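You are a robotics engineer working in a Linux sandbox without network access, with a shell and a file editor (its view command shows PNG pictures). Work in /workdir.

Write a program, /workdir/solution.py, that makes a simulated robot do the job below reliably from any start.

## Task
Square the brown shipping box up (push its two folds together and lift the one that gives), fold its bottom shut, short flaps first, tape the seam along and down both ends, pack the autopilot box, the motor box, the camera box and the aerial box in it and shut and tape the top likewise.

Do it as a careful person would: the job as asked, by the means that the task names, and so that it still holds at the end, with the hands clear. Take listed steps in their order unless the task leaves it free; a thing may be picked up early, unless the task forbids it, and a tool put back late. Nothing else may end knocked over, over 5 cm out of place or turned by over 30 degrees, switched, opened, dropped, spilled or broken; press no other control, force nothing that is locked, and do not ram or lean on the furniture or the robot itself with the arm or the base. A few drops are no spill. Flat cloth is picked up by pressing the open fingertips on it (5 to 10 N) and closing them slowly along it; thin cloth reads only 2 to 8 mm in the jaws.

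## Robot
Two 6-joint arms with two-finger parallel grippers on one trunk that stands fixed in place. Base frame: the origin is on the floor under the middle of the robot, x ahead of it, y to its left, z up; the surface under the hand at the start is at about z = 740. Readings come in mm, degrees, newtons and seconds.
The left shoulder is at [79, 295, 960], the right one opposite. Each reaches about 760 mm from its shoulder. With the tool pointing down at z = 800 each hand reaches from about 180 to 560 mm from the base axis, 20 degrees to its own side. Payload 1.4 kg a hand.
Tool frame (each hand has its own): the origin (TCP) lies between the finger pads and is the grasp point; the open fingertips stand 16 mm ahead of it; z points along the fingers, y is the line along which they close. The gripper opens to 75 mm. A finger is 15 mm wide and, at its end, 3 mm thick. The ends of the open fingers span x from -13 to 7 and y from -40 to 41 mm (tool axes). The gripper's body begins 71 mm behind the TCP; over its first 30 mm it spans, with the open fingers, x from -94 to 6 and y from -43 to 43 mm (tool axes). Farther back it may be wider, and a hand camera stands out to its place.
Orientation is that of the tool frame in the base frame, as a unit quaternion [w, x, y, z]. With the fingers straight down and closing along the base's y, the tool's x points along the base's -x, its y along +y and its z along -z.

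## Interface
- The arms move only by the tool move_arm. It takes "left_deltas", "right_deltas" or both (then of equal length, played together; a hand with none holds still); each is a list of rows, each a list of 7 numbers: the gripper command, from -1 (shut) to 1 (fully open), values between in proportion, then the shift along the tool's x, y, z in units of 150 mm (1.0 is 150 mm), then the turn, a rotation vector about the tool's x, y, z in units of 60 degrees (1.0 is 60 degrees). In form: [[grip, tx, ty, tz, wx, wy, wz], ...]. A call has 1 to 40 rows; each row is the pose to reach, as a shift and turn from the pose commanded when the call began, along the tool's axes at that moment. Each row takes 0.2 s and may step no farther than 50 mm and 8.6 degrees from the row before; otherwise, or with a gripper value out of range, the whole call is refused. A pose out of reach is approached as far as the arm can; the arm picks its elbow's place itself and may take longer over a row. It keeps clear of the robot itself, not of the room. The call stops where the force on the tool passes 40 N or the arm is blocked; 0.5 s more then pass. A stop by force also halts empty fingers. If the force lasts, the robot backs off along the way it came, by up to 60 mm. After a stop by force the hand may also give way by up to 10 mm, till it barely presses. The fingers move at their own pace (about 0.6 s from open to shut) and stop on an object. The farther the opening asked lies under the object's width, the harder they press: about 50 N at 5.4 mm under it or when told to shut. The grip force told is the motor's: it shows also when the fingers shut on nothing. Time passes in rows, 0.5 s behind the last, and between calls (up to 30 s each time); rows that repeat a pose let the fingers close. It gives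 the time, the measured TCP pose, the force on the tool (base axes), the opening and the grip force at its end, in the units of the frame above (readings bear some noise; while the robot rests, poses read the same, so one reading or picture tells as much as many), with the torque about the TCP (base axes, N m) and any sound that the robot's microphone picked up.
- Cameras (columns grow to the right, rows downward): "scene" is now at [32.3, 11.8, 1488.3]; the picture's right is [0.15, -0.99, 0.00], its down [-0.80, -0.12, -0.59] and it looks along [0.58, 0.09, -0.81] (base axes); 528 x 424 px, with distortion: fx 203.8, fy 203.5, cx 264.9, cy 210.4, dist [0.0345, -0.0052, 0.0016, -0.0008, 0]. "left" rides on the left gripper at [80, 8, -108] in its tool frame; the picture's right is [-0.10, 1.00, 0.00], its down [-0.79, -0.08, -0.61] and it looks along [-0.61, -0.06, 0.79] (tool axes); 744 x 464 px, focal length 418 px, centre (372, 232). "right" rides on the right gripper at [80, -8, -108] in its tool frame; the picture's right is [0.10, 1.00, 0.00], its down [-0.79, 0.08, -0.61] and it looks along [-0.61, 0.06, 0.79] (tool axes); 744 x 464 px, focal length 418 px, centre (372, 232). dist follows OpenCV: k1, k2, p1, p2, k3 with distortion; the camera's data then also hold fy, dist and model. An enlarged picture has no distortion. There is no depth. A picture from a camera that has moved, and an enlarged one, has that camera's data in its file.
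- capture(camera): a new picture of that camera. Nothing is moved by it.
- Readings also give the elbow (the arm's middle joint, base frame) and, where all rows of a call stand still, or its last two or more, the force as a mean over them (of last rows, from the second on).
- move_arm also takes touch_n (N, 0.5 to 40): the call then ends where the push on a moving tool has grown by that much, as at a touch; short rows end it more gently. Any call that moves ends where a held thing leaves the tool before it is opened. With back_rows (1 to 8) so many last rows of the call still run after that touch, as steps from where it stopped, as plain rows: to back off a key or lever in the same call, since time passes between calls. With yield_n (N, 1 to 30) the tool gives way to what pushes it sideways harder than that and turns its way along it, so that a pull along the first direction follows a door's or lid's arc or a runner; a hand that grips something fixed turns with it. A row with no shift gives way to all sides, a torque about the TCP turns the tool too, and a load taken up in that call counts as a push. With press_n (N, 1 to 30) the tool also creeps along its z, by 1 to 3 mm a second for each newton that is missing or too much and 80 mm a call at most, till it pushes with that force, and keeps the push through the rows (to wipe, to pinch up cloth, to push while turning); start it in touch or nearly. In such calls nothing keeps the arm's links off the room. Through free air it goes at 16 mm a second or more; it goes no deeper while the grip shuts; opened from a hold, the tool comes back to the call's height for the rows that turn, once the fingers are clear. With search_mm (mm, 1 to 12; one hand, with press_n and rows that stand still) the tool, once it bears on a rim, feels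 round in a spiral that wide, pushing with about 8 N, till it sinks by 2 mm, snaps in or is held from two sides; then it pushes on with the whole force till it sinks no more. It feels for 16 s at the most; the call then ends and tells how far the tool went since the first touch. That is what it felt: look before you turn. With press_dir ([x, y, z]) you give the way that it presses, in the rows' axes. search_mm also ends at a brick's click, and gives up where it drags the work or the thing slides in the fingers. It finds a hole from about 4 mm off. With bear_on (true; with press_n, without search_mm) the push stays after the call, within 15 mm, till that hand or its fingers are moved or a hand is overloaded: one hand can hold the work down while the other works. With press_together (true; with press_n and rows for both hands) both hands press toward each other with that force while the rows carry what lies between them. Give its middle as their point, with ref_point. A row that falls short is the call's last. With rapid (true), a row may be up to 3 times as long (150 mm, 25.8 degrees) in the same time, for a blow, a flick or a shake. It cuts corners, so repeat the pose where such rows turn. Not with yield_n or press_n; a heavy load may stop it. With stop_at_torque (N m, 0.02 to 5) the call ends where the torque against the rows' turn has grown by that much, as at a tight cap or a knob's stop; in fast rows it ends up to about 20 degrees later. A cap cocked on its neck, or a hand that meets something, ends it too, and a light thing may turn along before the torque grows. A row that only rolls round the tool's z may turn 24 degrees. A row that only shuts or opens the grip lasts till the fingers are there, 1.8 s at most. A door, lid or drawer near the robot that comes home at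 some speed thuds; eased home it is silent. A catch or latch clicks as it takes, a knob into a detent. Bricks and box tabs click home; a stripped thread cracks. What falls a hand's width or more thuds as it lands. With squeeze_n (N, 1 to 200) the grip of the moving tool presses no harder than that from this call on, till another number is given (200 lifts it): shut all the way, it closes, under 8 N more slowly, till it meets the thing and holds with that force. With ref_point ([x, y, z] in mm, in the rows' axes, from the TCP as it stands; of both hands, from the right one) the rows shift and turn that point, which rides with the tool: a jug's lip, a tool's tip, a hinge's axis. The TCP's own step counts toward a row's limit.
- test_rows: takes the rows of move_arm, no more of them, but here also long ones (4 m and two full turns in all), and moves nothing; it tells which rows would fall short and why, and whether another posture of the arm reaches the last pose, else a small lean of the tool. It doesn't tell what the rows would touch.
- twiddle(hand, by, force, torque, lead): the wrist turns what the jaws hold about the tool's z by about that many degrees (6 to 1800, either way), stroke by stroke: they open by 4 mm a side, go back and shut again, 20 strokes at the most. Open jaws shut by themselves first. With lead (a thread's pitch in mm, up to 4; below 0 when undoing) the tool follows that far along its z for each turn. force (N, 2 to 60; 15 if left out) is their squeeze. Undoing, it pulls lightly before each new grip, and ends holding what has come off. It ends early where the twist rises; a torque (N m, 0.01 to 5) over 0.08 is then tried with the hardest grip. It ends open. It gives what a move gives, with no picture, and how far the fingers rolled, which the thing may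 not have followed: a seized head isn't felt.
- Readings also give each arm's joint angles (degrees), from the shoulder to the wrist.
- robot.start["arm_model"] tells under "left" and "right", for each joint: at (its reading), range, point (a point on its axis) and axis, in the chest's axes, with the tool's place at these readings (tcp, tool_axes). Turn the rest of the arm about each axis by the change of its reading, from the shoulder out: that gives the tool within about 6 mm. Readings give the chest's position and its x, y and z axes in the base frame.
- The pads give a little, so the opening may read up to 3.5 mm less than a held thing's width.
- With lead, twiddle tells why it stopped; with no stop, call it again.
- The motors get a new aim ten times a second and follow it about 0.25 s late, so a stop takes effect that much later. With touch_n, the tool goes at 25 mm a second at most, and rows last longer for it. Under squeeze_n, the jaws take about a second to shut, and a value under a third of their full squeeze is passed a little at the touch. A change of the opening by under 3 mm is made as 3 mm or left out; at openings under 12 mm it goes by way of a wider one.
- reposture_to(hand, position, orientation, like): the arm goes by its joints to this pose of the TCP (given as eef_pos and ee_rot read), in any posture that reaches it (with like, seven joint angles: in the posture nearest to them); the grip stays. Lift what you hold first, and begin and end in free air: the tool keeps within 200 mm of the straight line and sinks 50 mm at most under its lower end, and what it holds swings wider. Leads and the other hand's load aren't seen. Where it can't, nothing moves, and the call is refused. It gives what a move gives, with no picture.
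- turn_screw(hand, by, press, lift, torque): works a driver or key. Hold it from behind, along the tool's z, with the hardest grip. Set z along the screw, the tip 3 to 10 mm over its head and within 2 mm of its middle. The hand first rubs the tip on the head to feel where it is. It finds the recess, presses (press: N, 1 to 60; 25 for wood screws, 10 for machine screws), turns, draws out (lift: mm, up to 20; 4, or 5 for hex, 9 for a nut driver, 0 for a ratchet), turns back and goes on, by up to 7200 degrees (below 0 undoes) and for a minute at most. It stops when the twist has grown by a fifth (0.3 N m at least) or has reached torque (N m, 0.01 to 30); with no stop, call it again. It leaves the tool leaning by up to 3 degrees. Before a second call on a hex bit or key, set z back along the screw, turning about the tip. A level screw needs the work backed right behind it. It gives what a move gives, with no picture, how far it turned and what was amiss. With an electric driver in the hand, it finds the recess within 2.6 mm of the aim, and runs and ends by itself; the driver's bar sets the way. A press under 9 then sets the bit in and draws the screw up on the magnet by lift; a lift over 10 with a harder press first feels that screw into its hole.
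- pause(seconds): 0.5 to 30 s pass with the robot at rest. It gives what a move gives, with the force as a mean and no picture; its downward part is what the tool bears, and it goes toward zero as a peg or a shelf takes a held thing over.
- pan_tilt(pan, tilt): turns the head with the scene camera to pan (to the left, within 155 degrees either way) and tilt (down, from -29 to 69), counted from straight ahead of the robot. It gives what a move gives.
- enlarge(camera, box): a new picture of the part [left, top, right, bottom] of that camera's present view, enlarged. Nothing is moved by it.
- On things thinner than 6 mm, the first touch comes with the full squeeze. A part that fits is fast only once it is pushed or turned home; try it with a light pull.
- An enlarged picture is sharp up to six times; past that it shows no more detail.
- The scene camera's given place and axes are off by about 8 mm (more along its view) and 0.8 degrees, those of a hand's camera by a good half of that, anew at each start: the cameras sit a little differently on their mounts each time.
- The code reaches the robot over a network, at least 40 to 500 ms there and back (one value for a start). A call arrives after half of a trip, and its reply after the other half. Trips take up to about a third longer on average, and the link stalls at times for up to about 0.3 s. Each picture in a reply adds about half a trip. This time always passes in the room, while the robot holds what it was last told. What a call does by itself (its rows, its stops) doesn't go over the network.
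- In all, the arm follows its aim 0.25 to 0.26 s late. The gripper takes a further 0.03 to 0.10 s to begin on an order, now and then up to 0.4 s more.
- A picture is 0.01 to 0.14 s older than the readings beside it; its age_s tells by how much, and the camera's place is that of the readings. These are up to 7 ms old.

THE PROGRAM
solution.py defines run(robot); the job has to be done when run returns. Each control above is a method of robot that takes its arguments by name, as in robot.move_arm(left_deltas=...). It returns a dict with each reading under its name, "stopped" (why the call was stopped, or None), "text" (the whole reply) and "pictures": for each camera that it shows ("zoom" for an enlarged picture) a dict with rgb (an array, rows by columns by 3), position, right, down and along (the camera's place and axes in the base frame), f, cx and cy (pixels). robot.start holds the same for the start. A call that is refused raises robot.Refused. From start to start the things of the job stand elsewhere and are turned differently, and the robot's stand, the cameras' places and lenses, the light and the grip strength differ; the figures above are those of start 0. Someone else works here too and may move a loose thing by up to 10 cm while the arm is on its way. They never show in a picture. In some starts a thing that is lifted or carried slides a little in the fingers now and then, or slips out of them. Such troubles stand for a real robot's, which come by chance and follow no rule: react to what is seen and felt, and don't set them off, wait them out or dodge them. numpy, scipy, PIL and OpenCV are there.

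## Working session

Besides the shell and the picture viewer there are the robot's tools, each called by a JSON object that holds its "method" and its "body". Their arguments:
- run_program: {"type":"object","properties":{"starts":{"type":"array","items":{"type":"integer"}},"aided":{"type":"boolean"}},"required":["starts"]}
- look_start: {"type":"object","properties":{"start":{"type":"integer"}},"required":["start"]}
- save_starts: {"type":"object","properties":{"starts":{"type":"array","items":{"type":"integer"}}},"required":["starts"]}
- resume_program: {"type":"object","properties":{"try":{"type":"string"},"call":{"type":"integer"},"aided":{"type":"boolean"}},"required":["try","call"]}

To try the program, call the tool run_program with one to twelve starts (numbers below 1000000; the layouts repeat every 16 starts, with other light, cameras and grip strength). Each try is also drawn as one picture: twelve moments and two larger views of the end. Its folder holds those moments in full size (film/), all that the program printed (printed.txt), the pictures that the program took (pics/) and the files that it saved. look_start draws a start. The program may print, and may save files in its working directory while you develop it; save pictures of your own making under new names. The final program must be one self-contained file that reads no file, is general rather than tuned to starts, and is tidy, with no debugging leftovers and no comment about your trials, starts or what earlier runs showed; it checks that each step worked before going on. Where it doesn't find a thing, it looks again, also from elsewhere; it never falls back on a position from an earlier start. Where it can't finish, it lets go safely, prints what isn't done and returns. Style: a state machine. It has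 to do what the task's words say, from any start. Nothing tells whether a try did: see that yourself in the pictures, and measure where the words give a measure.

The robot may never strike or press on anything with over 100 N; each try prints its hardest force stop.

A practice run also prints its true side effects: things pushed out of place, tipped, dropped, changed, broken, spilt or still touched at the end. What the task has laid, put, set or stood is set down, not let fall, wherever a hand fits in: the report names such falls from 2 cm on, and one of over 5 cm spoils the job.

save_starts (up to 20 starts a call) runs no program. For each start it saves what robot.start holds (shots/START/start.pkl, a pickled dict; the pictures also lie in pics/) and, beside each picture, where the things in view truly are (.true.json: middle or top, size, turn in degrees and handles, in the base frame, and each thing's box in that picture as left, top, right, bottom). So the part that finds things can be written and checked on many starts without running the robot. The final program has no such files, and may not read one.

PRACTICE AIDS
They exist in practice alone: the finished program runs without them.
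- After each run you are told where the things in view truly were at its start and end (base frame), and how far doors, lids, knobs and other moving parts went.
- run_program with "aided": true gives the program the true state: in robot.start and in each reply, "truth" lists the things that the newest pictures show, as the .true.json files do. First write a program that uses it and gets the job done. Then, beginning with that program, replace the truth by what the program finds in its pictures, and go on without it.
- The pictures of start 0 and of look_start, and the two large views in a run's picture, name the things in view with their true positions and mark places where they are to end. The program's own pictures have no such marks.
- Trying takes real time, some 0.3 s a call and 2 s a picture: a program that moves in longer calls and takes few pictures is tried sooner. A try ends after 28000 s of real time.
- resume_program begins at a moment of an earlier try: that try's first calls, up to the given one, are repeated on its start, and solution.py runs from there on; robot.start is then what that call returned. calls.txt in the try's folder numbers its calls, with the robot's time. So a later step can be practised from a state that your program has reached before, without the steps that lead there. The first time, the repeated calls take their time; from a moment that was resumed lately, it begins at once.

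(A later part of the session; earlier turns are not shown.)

```bash
cd /workdir; cat src/c_job.py
```

```text
# ---------------------------------------------------------------- the job

HEAD = -12, 57
WORKSPACE = corners((200, 760), (-760, 480), (TABLE,))
PARKED = {LEFT: vec(-62, -10, 110, 70, 90, 0), RIGHT: vec(-85, -10, 110, 70, 90, 0)}
ASIDE = {LEFT: vec(-25, -8, 104, 66, 90, 0), RIGHT: vec(-25, -8, 104, 66, 90, 0)}
# Where the fingertips are shown to the scene camera (x, y, z), and how (heading, tilt, roll).
SHOWN = ((420, 110, 970, -90, 40, -90), (420, 200, 830, -90, 40, -90), (330, 400, 900, -30, 60, -90),
         (510, 110, 830, -60, 60, -90), (330, 110, 900, -60, 75, -90), (420, 300, 970, -30, 90, 0),
         (330, 110, 970, -90, 60, 0), (510, 110, 900, -90, 60, 0))
STANDING = Place(418, -25, -90)
SURE, LIKELY = 0.7, 0.58
GENTLE, FIRM = 16, 200
# The jaws in the axes of the gun as it hangs in them.
HUNG = lean(0, 17) @ rz(180)
# The roller's push, how far the upright gun gives way to it, and the length of tape that one rip unwinds.
ROLLING, GIVE, RIP = 8.5, 10.0, 18.6
RIM = {'bottom': WALL + FLAP, 'top': WALL + CARD}
# Where each small box goes (along and across the big one), how the tool tilts and leans, and where along it it is held.
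PACKING = {'autopilot': (54, 36, 15, 20, -30), 'motor': (-16, -37, 2, -19, 8),
           'camera': (53, -38, 15, -19, -22), 'aerial': (-48, 42, -10, 20, 27)}


def crease(angle):
    """The moment (N mm) that holds a short flap at an angle."""
    return np.interp(angle, [0, 22, 60, 95, 160], [50, 140, 210, 220, 240])


class Stretch:
    """A way of the roller over a face of the box, counted from the middle of its top, and the gun's pitch along it."""

    def __init__(self, start, ahead, inward, length, pitches):
        self.start, self.ahead, self.inward = vec(*start), vec(*ahead), vec(*inward)
        self.length, self.pitches = length, pitches

    def spot(self, along, off=0.0):
        pitch = np.interp(along, (self.length / 2, self.length), self.pitches)
        return self.start + along * self.ahead - off * self.inward, pitch


BRINK = Stretch((85, -55, 12), (-1, 0, 0), -UP, 10, (85, 85))
FAR_WALL = Stretch((125.5, 0, -46), UP, (-1, 0, 0), 38, (85, 85))
SEAM = Stretch((103, 0, 12), (-1, 0, 0), -UP, 208, (85, 32))
NEAR_WALL = Stretch((-116, 0, -13), -UP, (1, 0, 0), 33, (32, 36))


class Grasp:
    """How the jaws sit on a small box, in that box's axes."""

    def __init__(self, item, turn, tilt, side=0.0, along=0.0):
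        self.R = lean(turn, tilt, side)
        self.width = item.form[1]
        self.point = rz(turn) @ (along, 0, max(item.form[2] - 10.0, 22.0))
        self.wide = gap(self.width + 32)

    def aim(self, place, grip):
        return Aim(place.at(*self.point), place.R @ self.R, grip)

    def holds(self, hand):
        return self.width - 10 < hand.width < self.width + 5

    def bulk(self, item):
        radius = item.form[2] / 2
        spots = corners(*((radius - size / 2, size / 2 - radius) for size in item.form[:2]), (radius,))
        return np.c_[(spots - self.point) @ self.R, np.full(len(spots), radius + 3)]


class Job:
    """The state machine: each state does one step, checks it, and names the next state."""

    def __init__(self, robot):
        self.rig = Rig(robot)
        self.left, self.right = self.hands = self.rig.hands
        self.eye = Eye(robot, self.hands)
        self.box = Thing('shipping box', 'brown', tube, (2.0, FLAP), 360)
        self.gun = Thing('tape gun', 'orange', gun, (), 360)
        self.loose = [Thing(name, colour, cuboid, size, 90 if size[0] == size[1] else 180)
                      for name, (colour, size) in ITEMS.items()]
        self.end, self.stretch = 'bottom', None
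        self.roller = self.pin = None
        self.drift = self.steer = self.yielded = self.rolled = self.ripped_at = self.rips = 0
        self.decoys = self.ground = self.station = self.packing = self.taping = self.gun_home = None
        self.held = self.grasp = self.gun_jaws = None

    # ------------------------------------------------------------ moving about and looking

    def blocks(self, *but):
        things = [t for t in [self.box, self.gun] + self.loose if t.place and t not in but and t is not self.held]
        return [thing.block() for thing in things]

    def travel(self, aims, *but):
        self.rig.travel(aims, self.blocks(*but))

    @staticmethod
    def choose(options, moves):
        """The first option whose moves (aims by hand) are well within reach, else the one that is most nearly so."""
        return max(options, key=lambda option: min(4, *(h.leeway(aim) for aims in moves(option) for h, aim in aims.items())))

    def withdraw(self, hands, postures):
        self.travel({h: h.posed(postures[h.side]) for h in hands})
        for h in hands:
            self.rig.resync(h)

    def stand_aside(self, *hands):
        self.withdraw(hands or self.hands, ASIDE)

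    def park(self, *hands):
        self.withdraw(hands or self.hands, PARKED)

    def look_for(self, thing, points, margin):
        """A picture in which the tape gun and other things whose colours would mislead are blanked out."""
        view = self.eye.look(points, margin)
        if self.gun.place and self.gun is not thing and self.gun is not self.held:
            view.hide(self.gun.solids(), 10)
        if self.decoys and thing in (self.box, self.gun):
            view.hide(self.decoys, 3)
        return view

    def glance(self, thing, loose=(), lead=-1.0, least=SURE):
        """Looks for a thing round its last place, and notes a place that suits it well, and better by `lead`."""
        last = thing.place
        view = self.look_for(thing, np.concatenate(thing.solids()), 115)
        fit = view.find(thing, [last], loose)
        if fit[0] < 0.8 or not fit[1].near(last, 20, 12):
            other = view.find(thing, self.seeds(thing, view), loose)
            fit = other if other[0] > fit[0] + 0.06 else fit
        found = fit[0] >= max(least, view.agreement(view.votes(thing.colour, view.scale(last.p)), thing.solids()) + lead)
        if found:
            self.note(thing, *fit[1:])
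        return found

    @staticmethod
    def seeds(thing, view):
        """Places from which to fit a thing: on each patch of its colour, turned every way."""
        middle = np.concatenate(thing.solids(Place(0, 0, 0))).mean(axis=0)
        spots = view.blobs(thing.colour, middle[2], 8000 if thing.colour == 'brown' else 150)[:3]
        return [Place(*spot[:2], yaw).moved(*-middle[:2]) for spot in spots for yaw in range(0, thing.period, 45)]

    @staticmethod
    def note(thing, place, form):
        last = thing.place or place
        if thing.shape is tube and form[1] == FLAP:
            if abs(wrap(place.yaw - last.yaw)) > 90:
                place, form = place.moved(0, 0, 180), (180 - form[0], FLAP)
            if form[0] > 135:
                place, form = place.moved(WIDTH * cos(form[0]), 0), (180 - form[0], FLAP)
        thing.place, thing.form = Place(place.x, place.y, last.yaw + wrap(place.yaw - last.yaw, thing.period)), form

    def search(self, thing, view, loose=()):
        """Looks for a thing in a picture of the whole table, and then closely."""
        seeds = self.seeds(thing, view)
        for least, seed in product((SURE, LIKELY), seeds[::thing.period // 45]):
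            near = [s for s in seeds if s.near(seed, 250 if thing is self.box else 120, 360)]
            self.note(thing, *view.find(thing, near, loose)[1:])
            if self.glance(thing, loose, least=least):
                return True
        return False

    def locate(self, thing, loose=()):
        """Finds a thing anew: near its last place, else all over the table with the arms out of the way."""
        if not (thing.place and self.glance(thing, loose)):
            self.park()
            if not self.search(thing, self.look_for(thing, WORKSPACE, 0), loose):
                raise Trouble('the %s is not to be seen' % thing.name)
        return thing.place

    def find_box(self, loose=()):
        self.stand_aside()
        return self.locate(self.box, loose)

    def recognise(self, *outlines):
        """Gives the shipping box that of these outlines (shape, form) which suits it best, and finds its place."""
        self.stand_aside()
        view, fits = self.look_for(self.box, np.concatenate(self.box.solids()), 150), []
        for shape, form in outlines:
            box = Thing(self.box.name, 'brown', shape, form, 360 if shape is tube else 180)
            box.place = self.box.place
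            seeds = [seed for seed in self.seeds(box, view) if abs(wrap(seed.yaw - box.place.yaw)) < 50]
            fits.append((view.find(box, seeds + [box.place]), box))
        log('   outlines', [round(f[0][0], 2) for f in fits])
        fit, self.box = max(fits, key=lambda pair: pair[0][0] - (abs(wrap(pair[0][1].yaw - pair[1].place.yaw, 180)) > 45) / 5)
        self.note(self.box, *fit[1:])
        self.locate(self.box, (8, 0) if self.box.shape is tube else ())

    def approach(self, thing, aims):
        """Takes hands next to a thing, and makes sure that it has not been moved meanwhile."""
        self.travel(aims)
        was = thing.place
        if self.glance(thing, lead=0.1) and not thing.place.near(was, 18, 8):
            raise Moved('the %s has been moved' % thing.name)
        thing.place = was

    def sight(self, item):
        """Where a small box lies, going by the camera of the left hand over it as well."""
        agreement, place, _ = self.eye.from_hand(self.left).find(item, [item.place])
        if agreement < 0.6 or not place.near(item.place, 24, 14):
            raise Moved('the %s box is no longer where it was' % item.name)
        return item.place.toward(place, 0.6)

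    def sight_held(self, item, grasp):
        """How the small box in the left hand is off its aim, as the scene camera sees it: a shift and a turn."""
        aim = self.left.aim
        solid = aim.p + (item.solids(Place(0, 0, 0))[0] - UP * TABLE - grasp.point) @ grasp.R @ aim.R.T
        middle = Place(*solid.mean(axis=0)[:2], 0)
        held = Thing(item.name, item.colour, lambda place: [place.all(middle.local(solid))])
        agreement, place, _ = self.look_for(item, solid, 70).find(held, [middle])
        log('   held', round(agreement, 2), place.p - middle.p, round(place.yaw), DEV['truth'].get(item.name + ' box', {}).get('centre', 0) - solid.mean(axis=0))
        if agreement < 0.6 or not place.near(middle, 35, 15):
            return np.zeros(3), 0.0
        return place.p - middle.p, place.yaw

    def on_table(self, place, length, width):
        """The share of a rectangle that lies on bare table, or on things that will have gone."""
        spots = np.meshgrid(np.linspace(-length / 2, length / 2, 9), np.linspace(-width / 2, width / 2, 9), 0.0)
        cells = np.int32((place.all(np.reshape(spots, (3, -1)).T)[:, :2] + (0, 1000)) / 5)
        return self.ground[tuple(np.clip(cells, 0, np.array(self.ground.shape) - 1).T)].mean()

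    # ------------------------------------------------------------ getting ready

    def calibrate(self):
        """Shows the fingertips to the scene camera, to learn the errors of its place and of the arms' joints."""
        self.eye.turn(*HEAD)
        sightings = []
        unknown = [Block(Place(0, 0, 0), [corners((x, 900), (-900, 900), (TABLE, TABLE + z))]) for x, z in ((150, 62), (575, 230))]
        for x, y, z, heading, tilt, roll in SHOWN:
            self.rig.travel({h: point_aim(vec(x, y * h.side - 40, z), lean(heading * h.side, tilt) @ rz(roll * h.side))
                             for h in self.hands}, unknown)
            for h in self.hands:
                view = self.eye.look(h.point(), 130)
                pixel = view.fingertip(h)
                if pixel is not None:
                    sightings.append((view, h, h.q, pixel))
        self.eye.calibrate(sightings)
        return 'survey'

    def survey(self):
        """Finds every thing and the free table, and chooses where to work."""
        self.park()
        self.locate(self.gun)
        view = self.look_for(self.box, WORKSPACE, 0)
        for thing in [self.box] + self.loose:
            if not self.search(thing, view):
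                self.locate(thing)
        self.tell_ends()
        self.gun_home = self.gun.place
        grid = np.stack(np.meshgrid(np.arange(0, 1000, 5.0), np.arange(-1000, 1000, 5.0), TABLE, indexing='ij'), -1)[:, :, 0]
        ground = view.sample(view.any('beige'), grid) > 0.5
        things = cv2.dilate(view.cover([s for t in [self.box] + self.loose for s in t.solids()]), np.ones((9, 9), np.uint8))
        self.ground = cv2.medianBlur((ground | (view.sample(things, grid) > 0.5)).astype(np.uint8), 5)
        self.decoys = view.patches(view.any('brown', 'orange') & ~view.hidden & (things == 0))
        x = max((458, 468, 448), key=lambda x: round(self.on_table(Place(x, -125, -90), 400, 284), 2))
        self.station = Place(x, -50, -90)
        self.taping = {'bottom': Place(min(x, 460), -50, -34), 'top': Place(min(x, 460), -115, -36)}
        self.packing = max(Place(390, 15, -90), Place(398, 22, -90), key=lambda place: self.on_table(place, 227, 157))
        return 'clear'

    def tell_ends(self):
        """The slots between the flat box's upper flaps lie nearer to its left fold, which tells its ends apart."""
        view = self.eye.look(self.box.solids()[0], 20)

        def darkness(place):
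            spots = np.stack(np.meshgrid(np.arange(15.0, 66), np.r_[-112:-65, 65:112], 7.0), -1)[:, :, 0]
            light = view.sample(view.light, place.all(spots))
            return np.mean(np.median(light, axis=1) - light.min(axis=1))

        self.box.place = max(self.box.place, self.box.place.moved(WIDTH, 0, 180), key=darkness)

    # ------------------------------------------------------------ carrying the small boxes

    def lane(self):
        """The room that the shipping box and the hands round it will need."""
        steps = [self.box.place.moved(75, 0).toward(self.station.moved(75, 0), s).moved(-75, 0) for s in np.linspace(0, 1, 7)]
        work = Block(Place(0, 0, 0), [corners((150, 600), (-330, 150), (TABLE, TABLE + 250))])
        return [work] + [self.box.block(place) for place in steps]

    def packing_block(self):
        return Block(self.packing, carton(self.packing, RIM['top']))

    def fits(self, item, grasp, place, blocks):
        """Whether the left hand can come down on a small box at a place, and go up again."""
        down = grasp.aim(place, grasp.wide)
        aims = down, down.shifted(UP * 50)
        return (self.left.leeway(*aims) > 2.5 and (down.p + down.R @ LENS)[2] > TABLE + 34
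                and all(np.all(self.left.room(aim, blocks)[1:] > 2) for aim in aims))

    def grasps(self, item, place, blocks):
        """The grasps that the left hand can take on a small box, the straightest first."""
        options = product(range(0, 360, item.period), (0, 15, -15, 30, 42, 50), (0, 8, -8, 16, -16))
        for option in sorted(options, key=lambda o: abs(o[1]) / 5 + abs(o[2])):
            if self.fits(item, Grasp(item, *option), place, blocks):
                yield Grasp(item, *option)

    def packing_grasp(self, item, place, blocks):
        _, _, tilt, _, along = PACKING[item.name]
        grasps = [Grasp(item, turn, tilt, 0, along) for turn in range(0, 360, item.period)]
        return next((g for g in grasps if self.fits(item, g, place, blocks + [self.packing_block()])), None)

    def spots(self, item, keep_off):
        """Free places for a small box, with room for the fingers; first those from which it can be packed at once."""
        def outline(thing, place, finger_room):
            sizes = thing.form[0] + finger_room * 0.7, thing.form[1] + finger_room * 2
            return place.all(corners(*(np.linspace(-size / 2, size / 2, 6) for size in sizes), (1,)))

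        others, second = [t for t in self.loose if t is not item], []
        blocks, margins = [t.block() for t in others], [Block(t.place, [outline(t, t.place, 33)]) for t in others]
        places = [Place(x, y, yaw) for x in range(280, 640, 10) for y in range(200, 420, 15) for yaw in (-90, 0)]
        for place in sorted(places, key=lambda p: p.x + abs(p.y - 265) / 2 + (p.yaw + 90) / 6):
            bare, wide = outline(item, place, 0), outline(item, place, 33)
            if (all(block.distance(bare).min() > 20 for block in keep_off) and all(m.distance(bare).min() > 0 for m in margins)
                    and all(block.distance(wide).min() > 0 for block in blocks)
                    and self.on_table(place, item.form[0] + 36, item.form[1] + 36) == 1):
                if self.packing_grasp(item, place, blocks):
                    yield place
                else:
                    second.append(place)
        yield from (place for place in second[::5] if next(self.grasps(item, place, blocks + [self.packing_block()]), None))

    def shift(self, item, keep_off):
        """Carries a small box to a free place. Tells whether there was a way."""
        blocks, spots = self.blocks(item), self.spots(item, keep_off)
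        places = []
        for count in (6, 400):
            places += [spot.moved(0, 0, turn) for spot in islice(spots, count) for turn in range(0, 360, item.period)]
            for grasp, place in product(islice(self.grasps(item, item.place, blocks), 6), places):
                if self.fits(item, grasp, place, blocks):
                    self.pick(item, grasp)
                    self.put(item, grasp, place)
                    return True
        return False

    def fetch(self, item):
        """Drags a small box under a fingertip to where it can be grasped. Tells whether there was a way."""
        h, rig, blocks, top = self.left, self.rig, self.blocks(item), item.form[2]

        def tip(place, share, z, press=0.0, pull=0.0):
            point = place.at(0, 0, top + z) + way * share - 6 * unit(way)
            return point_aim(point, lean(h.azimuth(point), tilt) @ rz(roll), SHUT, pull * unit(way) - UP * press)

        for length, turn in product((70, 110), (0, 25, -25, 50, -50, 90, -90, 135, -135, 180)):
            way = rz(h.azimuth(item.place.p) + turn) @ (-length, 0, 0)
            path = [Place(*(item.place.p + way * share)[:2], item.place.yaw) for share in (0.25, 0.5, 0.75, 1)]
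            outlines = np.concatenate([item.solids(place)[0] for place in path])
            if (all(block.distance(outlines).min() > 6 for block in blocks) and self.on_table(path[-1], 110, 110) > 0.9
                    and next(self.grasps(item, path[-1], blocks), None)):
                for tilt, roll in product((10, 25, 40, 50, 58), (0, -90)):
                    aims = [tip(item.place, share, z) for share in (0, 1) for z in (0, 40)]
                    if h.leeway(*aims) > 4 and all(np.all(h.room(aim, blocks) > 8) for aim in aims):
                        self.travel({h: aims[1]})
                        rig.settle(h, tries=1)
                        place = self.sight(item)
                        rig.do({h: tip(place, 0, 14)}, Leg({h: tip(place, 0, -4, 1.5)}, step=5))
                        level = h.point()[2] - TABLE - top
                        rig.do({h: tip(place, 0, level, 4)}, Leg({h: tip(place, 1, level, 4, 1.5)}, step=12),
                               Leg({h: tip(place, 1, level)}, rows=2), {h: tip(place, 1, 40)})
                        item.place = path[-1]
                        return True
        return False

    def pick(self, item, grasp):
        h, rig = self.left, self.rig
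        self.travel({h: grasp.aim(item.place, grasp.wide).shifted(UP * 50)})
        rig.settle(h, tries=1)
        down = grasp.aim(self.sight(item), grasp.wide)
        rig.do({h: down.shifted(UP * 36)}, Leg({h: down}, step=12))
        rig.settle(h, tries=2)
        if h.error()[2] < 9:
            rig.do(Leg({h: Aim(grip=SHUT)}, rows=6), squeeze_n=GENTLE)
        if not grasp.holds(h):
            rig.do(Leg({h: Aim(grip=1.0)}, rows=3), {h: down.shifted(UP * 50, 1.0)}, squeeze_n=FIRM)
            raise Trouble('the %s box was missed' % item.name)
        self.held, self.grasp = item, grasp
        h.bear(1.2, bulk=grasp.bulk(item))
        rig.do(Leg({h: down.shifted(UP * 50, SHUT)}, step=20))

    def put(self, item, grasp, place):
        h, rig = self.left, self.rig
        down = grasp.aim(place, SHUT)
        self.travel({h: down.shifted(UP * 50)})
        rig.do(Leg({h: down.shifted(UP * 10)}, step=16), Leg({h: down.shifted(-UP * 2)}, step=6))
        h.bear()
        item.place, self.held = place, None
        rig.do(Leg({h: Aim(grip=gap(grasp.width + 24))}, rows=3), Leg({h: Aim(down.p + UP * 50)}, step=25), squeeze_n=FIRM)

    def clear(self):
        """Takes the small boxes that are in the way to the left of the table."""
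        lane = self.lane()
        self.park(self.left)
        for item in self.loose:
            self.locate(item)
        in_way = [item for item in self.loose
                  if min(block.distance(item.solids()[0]).min() for block in lane) < 12
                  or not next(self.grasps(item, item.place, [self.packing_block()]), None)]
        if not in_way:
            return 'drag'
        in_way.sort(key=lambda item: -item.place.y)
        if not (any(self.shift(item, lane) for item in in_way) or any(self.fetch(item) for item in in_way)):
            raise Trouble('the %s box cannot be moved out of the way' % in_way[0].name)
        return 'clear'

    # ------------------------------------------------------------ squaring the box up

    def drag(self):
        """Slides the flat box to the station under the fingertips, stroke by stroke."""
        place = self.find_box()
        if place.near(self.station, 11, 3):
            return 'square'
        start, goal = place.moved(75, 0), self.station.moved(75, 0)
        end = start.toward(goal, min(1.0, 48 / max(abs(wrap(goal.yaw - start.yaw)), 1)))
        holds = self.drag_holds(start, end)
        if not holds:
            end = Place(*start.toward(goal, 0.7).p[:2], start.yaw)
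            holds = self.drag_holds(start, end, alone=True)
        if not holds:
            raise Trouble('the flat box is out of reach')

        def tips(share, height, press=0.0, pull=0.0):
            aims = {}
            for h, (spot, tilt) in holds.items():
                tip, way = start.toward(end, share).at(*spot, height), end.at(*spot, 0) - start.at(*spot, 0)
                push = pull * way / max(np.linalg.norm(way), 12) - UP * press
                aims[h] = point_aim(tip, lean(h.azimuth(tip), tilt), SHUT, push)
            return aims

        self.approach(self.box, tips(0, 45))
        self.rig.do(tips(0, 22), Leg(tips(0, 7), step=5), Leg(tips(0, 7, 5), rows=3),
                    *(Leg(tips(share, 7, 5, 3), step=16) for share in (0.15, 0.4, 0.7, 1)), Leg(tips(1, 7, 5, 3), rows=2),
                    Leg(tips(1, 7, 5), rows=1), Leg(tips(1, 10), rows=2), tips(1, 50))
        self.box.place = end.moved(-75, 0)
        return 'drag'

    def drag_holds(self, start, end, alone=False):
        """Where on the flat box, and how tilted, the fingers are to press."""
        def holds(h, spots):
            for spot in spots:
                tips = [place.at(*spot, z) for place in (start, end) for z in (7, 50)]
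                tilts = [t for t in (5, 15, 25, 35, 43) if h.leeway(*(point_aim(p, lean(h.azimuth(p), t)) for p in tips)) > 4]
                if tilts:
                    yield spot, tilts[0], vec(tips[0][1], tips[2][1])

        if alone:
            options = [{h: hold[:2]} for h in self.hands for hold in holds(h, [(0, 0), (40, 0), (-40, 0)])]
            return min(options, key=lambda o: sum(tilt + abs(spot[0]) for spot, tilt in o.values()), default=None)
        spots = list(product((-140, -80, 0, 80, 140), (-90, 0, 90)))
        pairs = [(a, b) for a, b in product(holds(self.left, spots), holds(self.right, spots)) if min(a[2] - b[2]) > 150]
        best = min(pairs, key=lambda p: p[0][1] + p[1][1] + np.linalg.norm(np.add(p[0][0], p[1][0])) / 4, default=None)
        return best and {self.left: best[0][:2], self.right: best[1][:2]}

    def raising(self, place, shear, force, across_box=0.0):
        """The right fingertip's aim as it pushes the lying box's right wall up to an angle."""
        along, across = vec(cos(shear), 0, sin(shear)), vec(-sin(shear), 0, cos(shear))
        if shear <= 90:
            tip, push = WIDTH * along + (4, 0, -np.interp(shear, [10, 90], [4, 18])), vec(-force, 0, 0)
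        else:
            tip, push = 130 * along - 4 * across, force * across
        R = place.R @ ry(np.interp(shear, [30, 100], [-3, 10])) @ rz(90) @ DOWN
        return point_aim(place.at(*tip + (113, across_box, 0)), R, SHUT, place.R @ push)

    def square(self):
        """Pushes the flat box's two folds together and lifts the right one, till its walls stand."""
        left, right, rig = self.left, self.right, self.rig
        place = self.box.place.moved(0, -4)
        tool = {left: place.R @ ry(-33) @ rz(90) @ DOWN, right: place.R @ ry(-3) @ rz(90) @ DOWN}
        level = {left: 0.0, right: 0.0}

        def tip(h, u, z, push=(0, 0, 0)):
            return point_aim(place.at(u, 0, z + level[h]), tool[h], SHUT, place.R @ push)

        def squeeze(force, z):
            return Leg({left: tip(left, -113, 0, (0.7 * force, 0, -6 - 0.3 * force)),
                        right: tip(right, 263, z, (-force, 0, 0))}, step=12)

        def arc(shear, force):
            return Leg({left: tip(left, -113, 0, (0.7 * force, 0, -min(6, 2 + force) - 0.3 * force)),
                        right: self.raising(place, shear, force)}, step=15)

        self.approach(self.box, {left: tip(left, -127, 40), right: tip(right, 284, 40)})
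        rig.do({left: tip(left, -127, 14), right: tip(right, 284, 14)})
        rig.settle(left, right)
        rig.do(Leg({left: tip(left, -127, -3, (0, 0, -6)), right: tip(right, 284, -3, (0, 0, -5))}, step=4))
        level.update({h: np.clip(h.point()[2] - TABLE, -10, 10) for h in self.hands})
        place = place.moved(place.local(left.point())[0] + 113, 0)
        rig.do({right: tip(right, 296, 6)}, Leg({right: tip(right, 263, 4, (-2, 0, 0))}, step=8), squeeze(4, 3), squeeze(8, 2))
        flat = np.linalg.norm(left.point() - right.point())
        rig.do(squeeze(12, 16))
        for lift in (16, 24):
            rig.do(squeeze(26, lift), Leg(squeeze(26, lift + 3).aims, rows=2))
            rig.do(arc(14, 16), arc(22, 12))
            if np.linalg.norm(left.point() - right.point()) < flat - 3.5:
                rig.do(arc(35, 8), arc(55, 5), arc(75, 3), arc(90, 2), arc(98, 2))
                rig.wait(3)
                rig.do(arc(75, 0), arc(55, 0), arc(35, 0))
                break
        rig.do(Leg({h: h.aim.shifted(0) for h in self.hands}, rows=2),
               {left: tip(left, -140, 60), right: right.aim.shifted(place.R @ (30, 0, 20))})
        self.box.place, self.box.form = place.moved(0, 4), (45.0, FLAP)
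        return 'check_square'

    def check_square(self):
        self.recognise(*((tube, (shear, FLAP)) for shear in (2.0, 25.0, 45.0, 70.0, 90.0)))
        shear = self.box.form[0]
        if shear < 14:
            self.box.form = (2.0, FLAP)
            return 'drag'
        return 'overbend' if shear < 84 else 'stand'

    def overbend(self):
        """Pins the box by a flap and bends its walls far over, so that they spring back to square."""
        left, right, rig = self.left, self.right, self.rig
        place, shear = self.box.place, self.box.form[0]
        tool = lean(place.yaw + 75, 47) @ rz(78)

        def pin(v, z, force=0.0):
            return {left: point_aim(place.at(5, v, z), tool, SHUT, -UP * force)}

        def push(angle, force, step):
            return Leg({right: self.raising(place, angle, force, -25)}, step=step)

        self.approach(self.box, {**pin(-140, 50), right: push(shear, 0, 0).aims[right].shifted(place.R @ (28, 0, 0))})
        rig.do(pin(-105, 18))
        rig.settle(left, right)
        rig.do(Leg(pin(-105, -4, 2), step=5))
        level = left.point()[2] - TABLE
        rig.do(pin(-105, level, 9))
        for _ in range(2 if shear < 70 else 1):
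            rig.do(*(push(angle, 2, 15) for angle in np.linspace(shear, 130, 5)), push(140, 6, 10))
            rig.wait(4)
            snap()
            rig.do(*(push(angle, 0, 22) for angle in (120, 100, 75)))
            shear = 80
        rig.do(Leg(pin(-105, level + 3), rows=2), pin(-115, 24),
               {**pin(-150, 50), right: right.aim.shifted(place.R @ (25, 0, 15))})
        self.box.form = (88.0, FLAP)
        return 'check_square'
```

```bash
cd /workdir; cat src/a_arm.py src/e_main.py
```

```text
"""Squares up a flat shipping box, shuts and tapes its bottom, packs four small boxes and shuts and tapes its top."""
import re
from collections import Counter
from functools import partial
from itertools import islice, product

import cv2
import numpy as np
from scipy.ndimage import binary_fill_holes
from scipy.optimize import least_squares
from scipy.spatial.transform import Rotation as Rot


class Trouble(Exception):
    """A step cannot be done as planned."""


class Moved(Trouble):
    """A thing is no longer where it was seen."""


# ---------------------------------------------------------------- geometry (mm, degrees, newtons)

UP = np.array([0.0, 0.0, 1.0])


def vec(*values):
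    return np.array(values, float)


def unit(v):
    return np.asarray(v, float) / np.linalg.norm(v)


def sin(deg):
    return np.sin(np.radians(deg))


def cos(deg):
    return np.cos(np.radians(deg))


def rx(deg):
    return vec([1, 0, 0], [0, cos(deg), -sin(deg)], [0, sin(deg), cos(deg)])


def ry(deg):
    return vec([cos(deg), 0, sin(deg)], [0, 1, 0], [-sin(deg), 0, cos(deg)])


def rz(deg):
    return vec([cos(deg), -sin(deg), 0], [sin(deg), cos(deg), 0], [0, 0, 1])


def bearing(v):
    return np.degrees(np.arctan2(v[1], v[0]))


def wrap(deg, period=360):
    return (deg + period / 2) % period - period / 2


def corners(xs, ys, zs):
    return np.array([(x, y, z) for x in xs for y in ys for z in zs], float)


TABLE = 740.0
DOWN = np.diag([-1.0, 1.0, -1.0])


class Place:
    """Where a thing stands on the table and how it is turned."""

    def __init__(self, x, y, yaw):
        self.x, self.y, self.yaw = x, y, yaw
        self.p, self.R = vec(x, y, TABLE), rz(yaw)

    def at(self, *point):
        return self.p + self.R @ point

    def all(self, points):
        return self.p + points @ self.R.T

    def local(self, points):
        return (points - self.p) @ self.R

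    def moved(self, u, v, turn=0.0):
        return Place(*self.at(u, v, 0)[:2], self.yaw + turn)

    def toward(self, other, share):
        return Place(*(self.p + (other.p - self.p) * share)[:2], self.yaw + wrap(other.yaw - self.yaw) * share)

    def near(self, other, mm, deg):
        return np.linalg.norm(self.p - other.p) < mm and abs(wrap(self.yaw - other.yaw)) < deg


class Block:
    """The room that solids (arrays of points) take up, as an upright cuboid turned like a place."""

    def __init__(self, place, solids):
        points = place.local(np.concatenate(solids))
        self.place, self.low, self.high = place, points.min(axis=0), points.max(axis=0)

    def distance(self, points):
        local = self.place.local(points)
        return np.linalg.norm(np.maximum(np.maximum(self.low - local, local - self.high), 0), axis=-1)


def lean(heading, tilt, side=0.0):
    """A tool that points down, but by `tilt` toward the heading and by `side` to the left of it."""
    return rz(heading) @ rx(side) @ ry(-tilt) @ DOWN


# ---------------------------------------------------------------- the arms

LEFT, RIGHT = 1, -1
LIMITS = vec([-148, 173], [-88, 118], [2, 175], [-88, 88], [2, 178], [-118, 118])
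STIFFNESS = vec(80, 80, 80, 10, 10, 10)
FRICTION = vec(0.23, 0.55, 0.38, 0.28, 0.32, 0.28)
MOST_BEND, MOST_GROWTH = 126.0, 27.0
FLANGE = vec([0, 0, 1], [0, 1, 0], [-1, 0, 0])
WRIST_TO_TCP = vec(44, 0, 166.3)
TIP = vec(0, 0, 16)
LENS = vec(80, 0, -108)
GRIPPER = vec([-46, 0, -100, 48], [-44, 0, -160, 44], [25, 0, -120, 28], [80, 0, -108, 29])
FINGER = vec([-3, 2, 10, 6], [-11, 7, -10, 12], [-22, 11, -33, 17], [-38, 14, -55, 22])


def arm_base(side):
    return vec(60, 300 * side, 960)


def forward(side, q):
    """The tool's position and axes at these joint angles, and the points and axes of the six joints."""
    R0 = rz(-side * q[0])
    shoulder = arm_base(side) + R0 @ [20, 0, 0]
    elbow = shoulder + R0 @ ry(q[1]) @ [0, 0, 264]
    wrist = elbow + R0 @ ry(q[1] + q[2] - 90) @ [245, 0, 60]
    R3 = R0 @ ry(q[1] + q[2] + q[3] - 90)
    swivel = wrist + R3 @ [74, 0, 0]
    R = R3 @ rz(side * (q[4] - 90)) @ rx(-side * q[5]) @ FLANGE
    points = np.array([arm_base(side), shoulder, elbow, wrist, swivel, swivel])
    axes = np.array([-side * UP, R0[:, 1], R0[:, 1], R0[:, 1], side * R3[:, 2], -side * R[:, 2]])
    return swivel + R @ WRIST_TO_TCP, R, points, axes


def inverse(side, p, R):
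    """The joint angles for a pose, and how much farther the arm could stretch."""
    w = p - R @ WRIST_TO_TCP - arm_base(side)
    L = rz(-bearing(w)) @ R @ FLANGE.T
    swivel = np.degrees(np.arcsin(np.clip(L[1, 0], -1, 1)))
    pitch = wrap(bearing((L[0, 0], -L[2, 0])) - 60) + 60
    M = rz(-swivel) @ ry(-pitch) @ L
    out, up = np.hypot(w[0], w[1]) - 20 - 74 * cos(pitch), w[2] + 74 * sin(pitch)
    a, b, span = 264.0, np.hypot(245, 60), np.hypot(out, up)
    d = np.clip(span, 15.0, a + b - 0.01)
    bend = 180 - np.degrees(np.arccos((a * a + b * b - d * d) / (2 * a * b)))
    q2 = bearing((up, out)) - np.degrees(np.arccos((a * a + d * d - b * b) / (2 * a * d)))
    q3 = bend + bearing((245, 60))
    q = vec(-side * bearing(w), q2, q3, pitch - q2 - q3 + 90, 90 + side * swivel, -side * bearing(M[1:, 1]))
    return q, a + b - 2 - span


def plate_room(side, q):
    """How far the wrist and its camera keep from the plate that carries the arms."""
    p, R, joints, _ = forward(side, q)
    parts = [(p + R @ LENS, 32), (joints[3], 42), (joints[4], 42)]
    return min(np.hypot(max(c[0] - 165, 0), max(c[2] - 835, 0)) - r for c, r in parts)


class Aim:
    """A pose of a hand, its grip command, and the push that it gives there at a point of the tool."""

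    def __init__(self, p=None, R=None, grip=None, push=(0, 0, 0), at=TIP):
        self.p, self.R, self.grip, self.push, self.at = p, R, grip, vec(*push), at

    def after(self, last):
        p, R, grip = (b if a is None else a for a, b in zip((self.p, self.R, self.grip), (last.p, last.R, last.grip)))
        return Aim(p, R, grip, self.push, self.at)

    def point(self):
        return self.p + self.R @ self.at

    def shifted(self, by, grip=None, push=(0, 0, 0)):
        return Aim(self.p + by, self.R, self.grip if grip is None else grip, push, self.at)

    def back(self, mm, grip=None):
        return self.shifted(-mm * self.R[:, 2], grip)

    def wrench(self):
        return np.r_[self.push, np.cross(self.R @ self.at / 1000, self.push)]


SHUT = -1.0


def gap(mm):
    """The grip command for an opening."""
    return min(mm / 37.5 - 1, 1.0)


def point_aim(point, R, grip=SHUT, push=(0, 0, 0), at=TIP):
    return Aim(point - R @ at, R, grip, push, at)


class Hand:
    """What a hand reads and is told. Its aims are true poses: its joints read off by `zero`, its place by `offset`."""

    def __init__(self, name, side, reply):
        self.name, self.side = name, side
        self.zero, self.offset = np.zeros(6), np.zeros(3)
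        self.bear()
        self.read(reply)
        self.rest(gap(self.width), self.reading)

    def bear(self, weight=0.0, at=(0, 0, 0), bulk=()):
        """Notes what the hand holds: its weight, where that acts, and balls (x, y, z, radius) round it."""
        self.weight, self.weight_at, self.bulk = weight, vec(*at), np.reshape(bulk, (-1, 4))

    def read(self, reply):
        w, x, y, z = reply[self.name + '_ee_rot']
        self.reading = vec(*reply[self.name + '_eef_pos']), Rot.from_quat([x, y, z, w]).as_matrix()
        self.q = np.delete(vec(*reply[self.name + '_joint angles']), 2)
        self.width = reply[self.name + '_grip_width']
        self.p, self.R = self.pose(self.q)

    def adjust(self, zero, offset):
        q = self.joints(self.aim.p, self.aim.R)
        self.zero, self.offset = zero, offset
        (self.p, self.R), self.aim = self.pose(self.q), self.posed(q, self.aim.grip)

    def pose(self, q):
        p, R = forward(self.side, q + self.zero)[:2]
        return p + self.offset, R

    def rest(self, grip, sent):
        """Makes the hand aim where it is, given the pose that it was last sent to."""
        self.sent, self.aim = sent, Aim(self.p, self.R, grip)
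        self.lead, self.bias, self.bend = np.zeros(6), np.zeros(6), 0.0

    def point(self, at=TIP):
        return self.p + self.R @ at

    def error(self):
        return self.point(self.aim.at) - self.aim.point()

    def joints(self, p, R):
        return inverse(self.side, p - self.offset, R)[0] - self.zero

    def margins(self, aim):
        """The margins of an aim to the joints' limits, to full stretch and to the plate. Below 0 it is out of reach."""
        q, stretch = inverse(self.side, aim.p - self.offset, aim.R)
        q = q - self.zero
        return np.r_[q - LIMITS[:, 0], LIMITS[:, 1] - q, stretch / 5, plate_room(self.side, q)]

    def leeway(self, *aims):
        return min(self.margins(aim).min() for aim in aims)

    def reachable(self, aim):
        """The aim, with the tool leaning a little about its point if that brings it within reach."""
        def leant(turn):
            return point_aim(aim.point(), Rot.from_rotvec(np.radians(turn)).as_matrix() @ aim.R, aim.grip, aim.push, aim.at)

        if self.leeway(aim) > 1:
            return aim
        turn = least_squares(lambda t: np.r_[t, 10 * np.minimum(self.margins(leant(t)) - 1.5, 0)], np.zeros(3)).x
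        return leant(turn) if np.linalg.norm(turn) < 20 else aim

    def azimuth(self, point):
        return bearing(point - arm_base(self.side))

    def posed(self, q, grip=None):
        return Aim(*self.pose(q), grip)

    def balls(self, aim):
        """Balls round the hand, its forearm and its load: their centres and radii."""
        finger = FINGER + (0, 18.75 * (1 + (self.aim.grip if aim.grip is None else aim.grip)), 0, 0)
        parts = np.r_[GRIPPER, finger, finger * (1, -1, 1, 1), self.bulk]
        elbow, wrist, swivel = forward(self.side, self.joints(aim.p, aim.R) + self.zero)[2][2:5] + self.offset
        arm = [swivel, wrist, wrist + (elbow - wrist) / 3, wrist + (elbow - wrist) / 1.5]
        return np.r_[aim.p + parts[:, :3] @ aim.R.T, arm], np.r_[parts[:, 3], 42, 45, 42, 42]

    def room(self, aim, blocks, others=()):
        """How far the hand keeps from the table, from each block, and from each other set of balls."""
        centres, radii = self.balls(aim)
        gaps = [centres[:, 2] - TABLE] + [block.distance(centres) for block in blocks]
        gaps += [np.min(np.linalg.norm(centres[:, None] - c, axis=2) - r, axis=1) for c, r in others]
        return np.min(np.array(gaps) - radii, axis=1)

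    def route(self, aim, blocks, others):
        """Three aims between which the joints can swing to an aim, raising the arm as far as things in the way need."""
        q0, q1 = self.joints(self.aim.p, self.aim.R), self.joints(aim.p, aim.R)
        need = np.minimum(20, np.minimum(self.room(self.aim, blocks, others), self.room(aim, blocks, others)) - 3)
        least, best = min(self.leeway(self.aim), 0.0) - 0.4, (-np.inf, None)
        raises = [vec(0, -up, fold, 0, 0, 0) for up, fold in ((0, 0), (10, 0), (22, 0), (22, 14), (38, 0), (45, 22))]
        for a, b in sorted(product(raises, raises), key=lambda pair: np.abs(pair).sum()):
            stops = [q0, q0 + a, q1 + b, q1]
            way = [q for u, v in zip(stops, stops[1:]) for q in np.linspace(u, v, int(np.abs(v - u).max() / 5) + 2)]
            aims = [self.posed(q, aim.grip) for q in way]
            if self.leeway(*aims) > least and all(np.allclose(self.joints(m.p, m.R), q, atol=1) for m, q in zip(aims, way)):
                spare = min(np.min(self.room(m, blocks, others) - need) for m in aims)
                best = max(best, (spare, stops), key=lambda b: b[0])
                if spare >= 0:
                    break
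        if best[0] < -18:
            raise Trouble('the %s hand finds no way to %s' % (self.name, np.round(aim.p)))
        return [self.posed(best[1][1]), self.posed(best[1][2], aim.grip), aim]

    def way(self, start, end, swing=False):
        """The pose at each share of a leg: on a straight line, or with the joints turning evenly."""
        if swing:
            q0, q1 = self.joints(start.p, start.R), self.joints(end.p, end.R)
            return lambda share: self.pose(q0 + (q1 - q0) * share)
        turn = Rot.from_matrix(start.R.T @ end.R).as_rotvec()
        a, b = start.p + start.R @ end.at, end.point()

        def straight(share):
            R = start.R @ Rot.from_rotvec(turn * share).as_matrix()
            return a + (b - a) * share - R @ end.at, R
        return straight

    def command(self, q, wrench):
        """The pose to ask for, and how far off it lies, for the soft joints to give (most of) a wrench at q."""
        p, R, points, axes = forward(self.side, q + self.zero)
        unbent, room = forward(self.side, q)[0], min(plate_room(self.side, q) - 6, 16)
        for share in np.arange(1.0, 0.0, -0.03):
            force = share * wrench[:3] + UP * self.weight
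            torque = share * wrench[3:] + np.cross(R @ self.weight_at / 1000, UP) * self.weight
            load = np.sum(axes * (torque + np.cross((p - points) / 1000, force)), axis=1)
            asked = np.clip(q + np.degrees(load / STIFFNESS) + self.lead + self.bias, LIMITS[:, 0] + 0.3, LIMITS[:, 1] - 0.3)
            asked[2] = max(asked[2], 20.0)
            pose = forward(self.side, asked)[:2]
            bend = np.linalg.norm(pose[0] - unbent)
            if bend < MOST_BEND and plate_room(self.side, asked) > room:
                break
        return pose + (bend,)

    def correct(self, gain=0.8, most=6.0):
        """Adds what the hand still lacks of its aim to its command, up to a push of about `most` newtons."""
        bias = self.bias + gain * (self.joints(self.aim.p, self.aim.R) - self.q)
        self.bias = bias / max(1.0, np.max(np.abs(bias) / (most * vec(0.3, 0.3, 0.3, 1.2, 1.0, 0.6))))


def rows_needed(poses, step):
    """How many rows a list of evenly spaced poses takes."""
    pace = max(max(np.linalg.norm(b[0] - a[0]) / step, np.degrees(Rot.from_matrix(a[1].T @ b[1]).magnitude()) / 7.5)
               for a, b in zip(poses, poses[1:]))
    return max(1, int(np.ceil((len(poses) - 1) * pace)))


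FELL_SHORT = re.compile(r'(left|right) hand out of reach.*?row (\d+).*?short by ([\d.]+) mm')


class Leg:
    """A stretch of motion: aims by hand, its least number of rows, its longest step, and whether the joints swing."""

    def __init__(self, aims, rows=1, step=40.0, swing=False):
        self.aims, self.rows, self.step, self.swing = aims, rows, step, swing


class Rig:
    """Moves the two soft arms, feeding forward the forces, loads and joint friction that would bend them off."""

    def __init__(self, robot):
        self.robot, self.heard, self.snaps, self.stopped = robot, '', 0, None
        self.hands = Hand('left', LEFT, robot.start), Hand('right', RIGHT, robot.start)

    def go(self, *legs, **options):
        """Plays legs (a bare dict of aims is a plain leg). Tells whether they ran without a stop."""
        legs = [leg if isinstance(leg, Leg) else Leg(leg) for leg in legs]
        used = [h for h in self.hands if any(h in leg.aims for leg in legs)]
        now, plan = {h: h.aim for h in used}, {h: [] for h in used}
        for leg in legs:
            to = {h: h.reachable(leg.aims[h].after(now[h])) if h in leg.aims else now[h] for h in used}
            ways = {h: h.way(now[h], to[h], leg.swing) for h in used}
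            n = max([leg.rows] + [int(np.linalg.norm(to[h].push - now[h].push) / 4 + 0.99) for h in used] +
                    [rows_needed([way(s) for s in np.linspace(0, 1, 9)], leg.step) for way in ways.values()])
            for h in used:
                least = min(h.leeway(now[h]), 0.0) - 0.5
                for s in np.arange(1, n + 1) / n:
                    aim = h.reachable(Aim(*ways[h](s), at=to[h].at))
                    if h.leeway(aim) < least:
                        raise Trouble('the %s hand cannot reach %s' % (h.name, np.round(aim.p)))
                    wrench = now[h].wrench() * (1 - s) + to[h].wrench() * s
                    grip = now[h].grip if leg.swing and s < 0.5 else to[h].grip
                    plan[h].append((h.joints(aim.p, aim.R), wrench, grip, leg.swing and h in leg.aims))
            now = to
        rows = {h: self.commands(h, plan[h]) for h in used}
        for h in used:
            h.aim = now[h]
        return self.send(rows, options)

    def do(self, *legs, **options):
        if not self.go(*legs, **options):
            raise Trouble('a move was stopped: %s' % self.stopped)
        for h in self.hands:
            if np.linalg.norm(h.error()) > 42:
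                raise Trouble('the %s hand is held up' % h.name)

    def travel(self, aims, blocks):
        """Takes hands through free air to their aims: together, or in turn where they would meet."""
        routes = {}
        for h, aim in aims.items():
            others = [o.balls(a) for o in self.hands if o is not h for a in (o.aim, aims.get(o, o.aim))]
            routes[h] = [h.aim] + h.route(h.reachable(aim), blocks, others)
        for group in [[h] for h in aims] if len(aims) > 1 and self.meet(routes) else [list(aims)]:
            legs = [Leg({h: routes[h][k + 1] for h in group}, swing=True) for k in range(3)
                    if any(np.linalg.norm(routes[h][k + 1].p - routes[h][k].p) > 0.5 for h in group)]
            self.do(*legs or [{h: aims[h] for h in group}])

    def meet(self, routes):
        """Whether the hands would come too near each other on these routes."""
        gaps = []
        for k, share in product(range(3), np.linspace(0, 1, 9)):
            left, right = (Aim(*h.way(*routes[h][k:k + 2], True)(share), 1.0) for h in self.hands)
            gaps.append(self.hands[0].room(left, [], [self.hands[1].balls(right)])[1])
        return min(gaps) < min(25, gaps[0] - 3, gaps[-1] - 3)

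    @staticmethod
    def commands(h, plan):
        rows, last = [], h.joints(h.aim.p, h.aim.R)
        for q, wrench, grip, afresh in plan:
            h.lead, last = np.clip(h.lead + q - last, -FRICTION, FRICTION), q
            h.bias = h.bias * (0.6 if afresh else 1.0)
            rows.append(h.command(q, wrench) + (grip,))
        return rows

    @staticmethod
    def at_once(rows):
        """How many rows make a call: a push that grows much within one would be taken for a blocked arm."""
        count = 40
        for h in rows[0]:
            bends = vec(h.bend, *(row[h][2] for row in rows))
            count = min(count, *np.flatnonzero(bends - np.minimum.accumulate(bends) > MOST_GROWTH) - 1, 40)
        return max(count, 1)

    def send(self, rows, options):
        """Sends rows, parting those that step too far. After a stop the hands aim where they are."""
        fine, last, self.heard = [], {h: h.sent for h in rows}, ''
        for row in zip(*rows.values()):
            row = dict(zip(rows, row))
            n = max(rows_needed([last[h], row[h]], 46.0) for h in rows)
            ways = {h: h.way(Aim(*last[h]), Aim(*row[h][:2], at=np.zeros(3))) for h in rows}
            fine += [{h: ways[h](k / n) + row[h][2:] for h in rows} for k in range(1, n + 1)]
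            last = {h: row[h][:2] for h in rows}
        while fine:
            part, deltas = fine[:self.at_once(fine)], {}
            for h in rows:
                p0, R0 = h.sent
                deltas[h.name + '_deltas'] = [
                    np.r_[grip, R0.T @ (p - p0) / 150, np.degrees(Rot.from_matrix(R0.T @ R).as_rotvec()) / 60].tolist()
                    for p, R, _, grip in (row[h] for row in part)]
            reply = self.note(self.robot.move_arm(**deltas, **options))
            short = {hand: (int(row), float(mm)) for hand, row, mm in FELL_SHORT.findall(reply['text'])}
            count = min([len(part)] + [row for row, _ in short.values()])
            for h in rows:
                (p, R, h.bend, grip), before = part[count - 1][h], part[count - 2][h][0] if count > 1 else h.sent[0]
                lacking = short.get(h.name, (0, 0.0))[1]
                h.sent = p + (before - p) * lacking / max(np.linalg.norm(before - p), lacking, 1e-6), R
                if reply['stopped']:
                    h.rest(part[0][h][3], h.reading)
                elif any(mm > 8 for _, mm in short.values()):
                    h.rest(grip, h.sent)
                    self.stopped = 'it would meet the robot'
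            if self.stopped:
                return False
            fine = fine[count:]
        return True

    def note(self, reply):
        for h in self.hands:
            h.read(reply)
        self.stopped = reply['stopped']
        heard = ' '.join(line for line in reply['text'].splitlines() if line.startswith('heard'))
        self.heard, self.snaps = self.heard + heard, self.snaps + ('snap' in heard)
        return reply

    def resync(self, h):
        """Sends a free hand to its aim by an absolute order if it is far off: a stop leaves its command unknown."""
        if np.linalg.norm(h.error()) > 7 or Rot.from_matrix(h.R.T @ h.aim.R).magnitude() > np.radians(1.8):
            h.sent, h.bias = forward(h.side, h.joints(h.aim.p, h.aim.R))[:2], np.zeros(6)
            self.note(self.robot.reposture_to(hand=h.name, position=h.sent[0].tolist(), like=np.insert(h.q, 2, 0).tolist(),
                                              orientation=np.roll(Rot.from_matrix(h.sent[1]).as_quat(), 1).tolist()))

    def wait(self, seconds):
        self.note(self.robot.pause(seconds=seconds))

    def settle(self, *hands, within=2.0, tries=3):
        """Brings free hands onto their aims."""
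        for _ in range(tries):
            off = [h for h in hands if np.linalg.norm(h.error()) > within]
            for h in off:
                h.correct()
            if off:
                self.go({h: h.aim for h in off})

    # ------------------------------------------------------------ running

    def relax(self):
        """Has both hands stop pushing, and stay where they are."""
        for h in self.hands:
            h.aim, h.bias = Aim(h.p, h.R, h.aim.grip), np.zeros(6)
        self.rig.go(Leg({h: h.aim for h in self.hands}, rows=3))

    def draw_back(self, h, *ways):
        """Shifts a hand by the first of these ways that it can go."""
        for way in ways:
            if h.leeway(h.aim.shifted(way / 2), h.aim.shifted(way)) > min(h.leeway(h.aim), 0.0):
                self.rig.go(Leg({h: h.aim.shifted(way)}, step=20))
                return

    def let_go(self):
        """Frees both hands gently, draws them back, and puts down what they hold."""
        self.pin = None
        self.relax()
        holder = self.held and (self.right if self.held is self.gun else self.left)
        if holder and holder.width < 12:
            holder.bear()
            holder = self.held = None
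        for h in self.hands:
            if h is holder:
                out = -30 * self.box.place.R @ self.stretch.inward if self.stretch else UP * 30
                self.draw_back(h, out, UP * 20)
            elif h.point()[2] < TABLE + 290 and h.point()[0] > 190:
                if h.width > 1.0 and h.aim.grip == SHUT:
                    self.rig.go(Leg({h: Aim(grip=gap(h.width + 22))}, rows=3), squeeze_n=FIRM)
                back = -50 * h.aim.R[:, 2]
                self.draw_back(h, back + UP * 15, back, UP * 50, back / 2)
        self.stretch = None
        if self.held is self.gun:
            self.stand_aside(self.left)
            self.leave_gun(self.gun.place)
        elif self.held:
            self.put(self.held, self.grasp, self.held.place)

    def run(self, state='calibrate'):
        visits, troubles, free = Counter(), 0, True
        while state and troubles < MOST_TROUBLES and visits[state, self.end] < MOST_VISITS:
            visits[state, self.end] += 1
            try:
                if not free:
                    self.let_go()
                    free = True
                state = getattr(self, state)()
            except (Trouble, self.rig.robot.Refused) as trouble:
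                print('%s: %s' % (state, trouble))
                state = AFTER_TROUBLE.get(state, state) if free else state
                free, troubles = False, troubles + 1
        if state:
            self.give_up(state)

    def give_up(self, state):
        steps = [step for step, (end, states) in enumerate(STEPS.values()) if state in states and end in (None, self.end)]
        print('not done: ' + ', '.join(list(STEPS)[min(steps, default=0):]))
        try:
            self.let_go()
            self.park()
        except (Trouble, self.rig.robot.Refused) as trouble:
            print('the hands are not clear: %s' % trouble)


MOST_TROUBLES, MOST_VISITS = 20, 16
AFTER_TROUBLE = {'square': 'check_square', 'overbend': 'check_square', 'stand': 'check_stand', 'long_flaps': 'swivel',
                 'hold': 'swivel', 'tape': 'hold', 'tape_seam': 'hold', 'tape_end': 'hold', 'turn_over': 'check_over'}
SHUTTING, TAPING = ('short_flaps', 'ready_gun', 'swivel', 'long_flaps'), ('hold', 'tape', 'tape_seam', 'tape_end')
STEPS = {'square the box up': (None, ()), 'shut its bottom': ('bottom', ('stand', 'check_stand') + SHUTTING),
         'tape its bottom': ('bottom', TAPING), 'pack the small boxes': (None, ('turn', 'turn_over', 'check_over', 'pack')),
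         'shut its top': ('top', SHUTTING), 'tape its top': ('top', TAPING),
         'put the tape gun back': (None, ('stow_gun', 'finish'))}


def run(robot):
    Job(robot).run()
```

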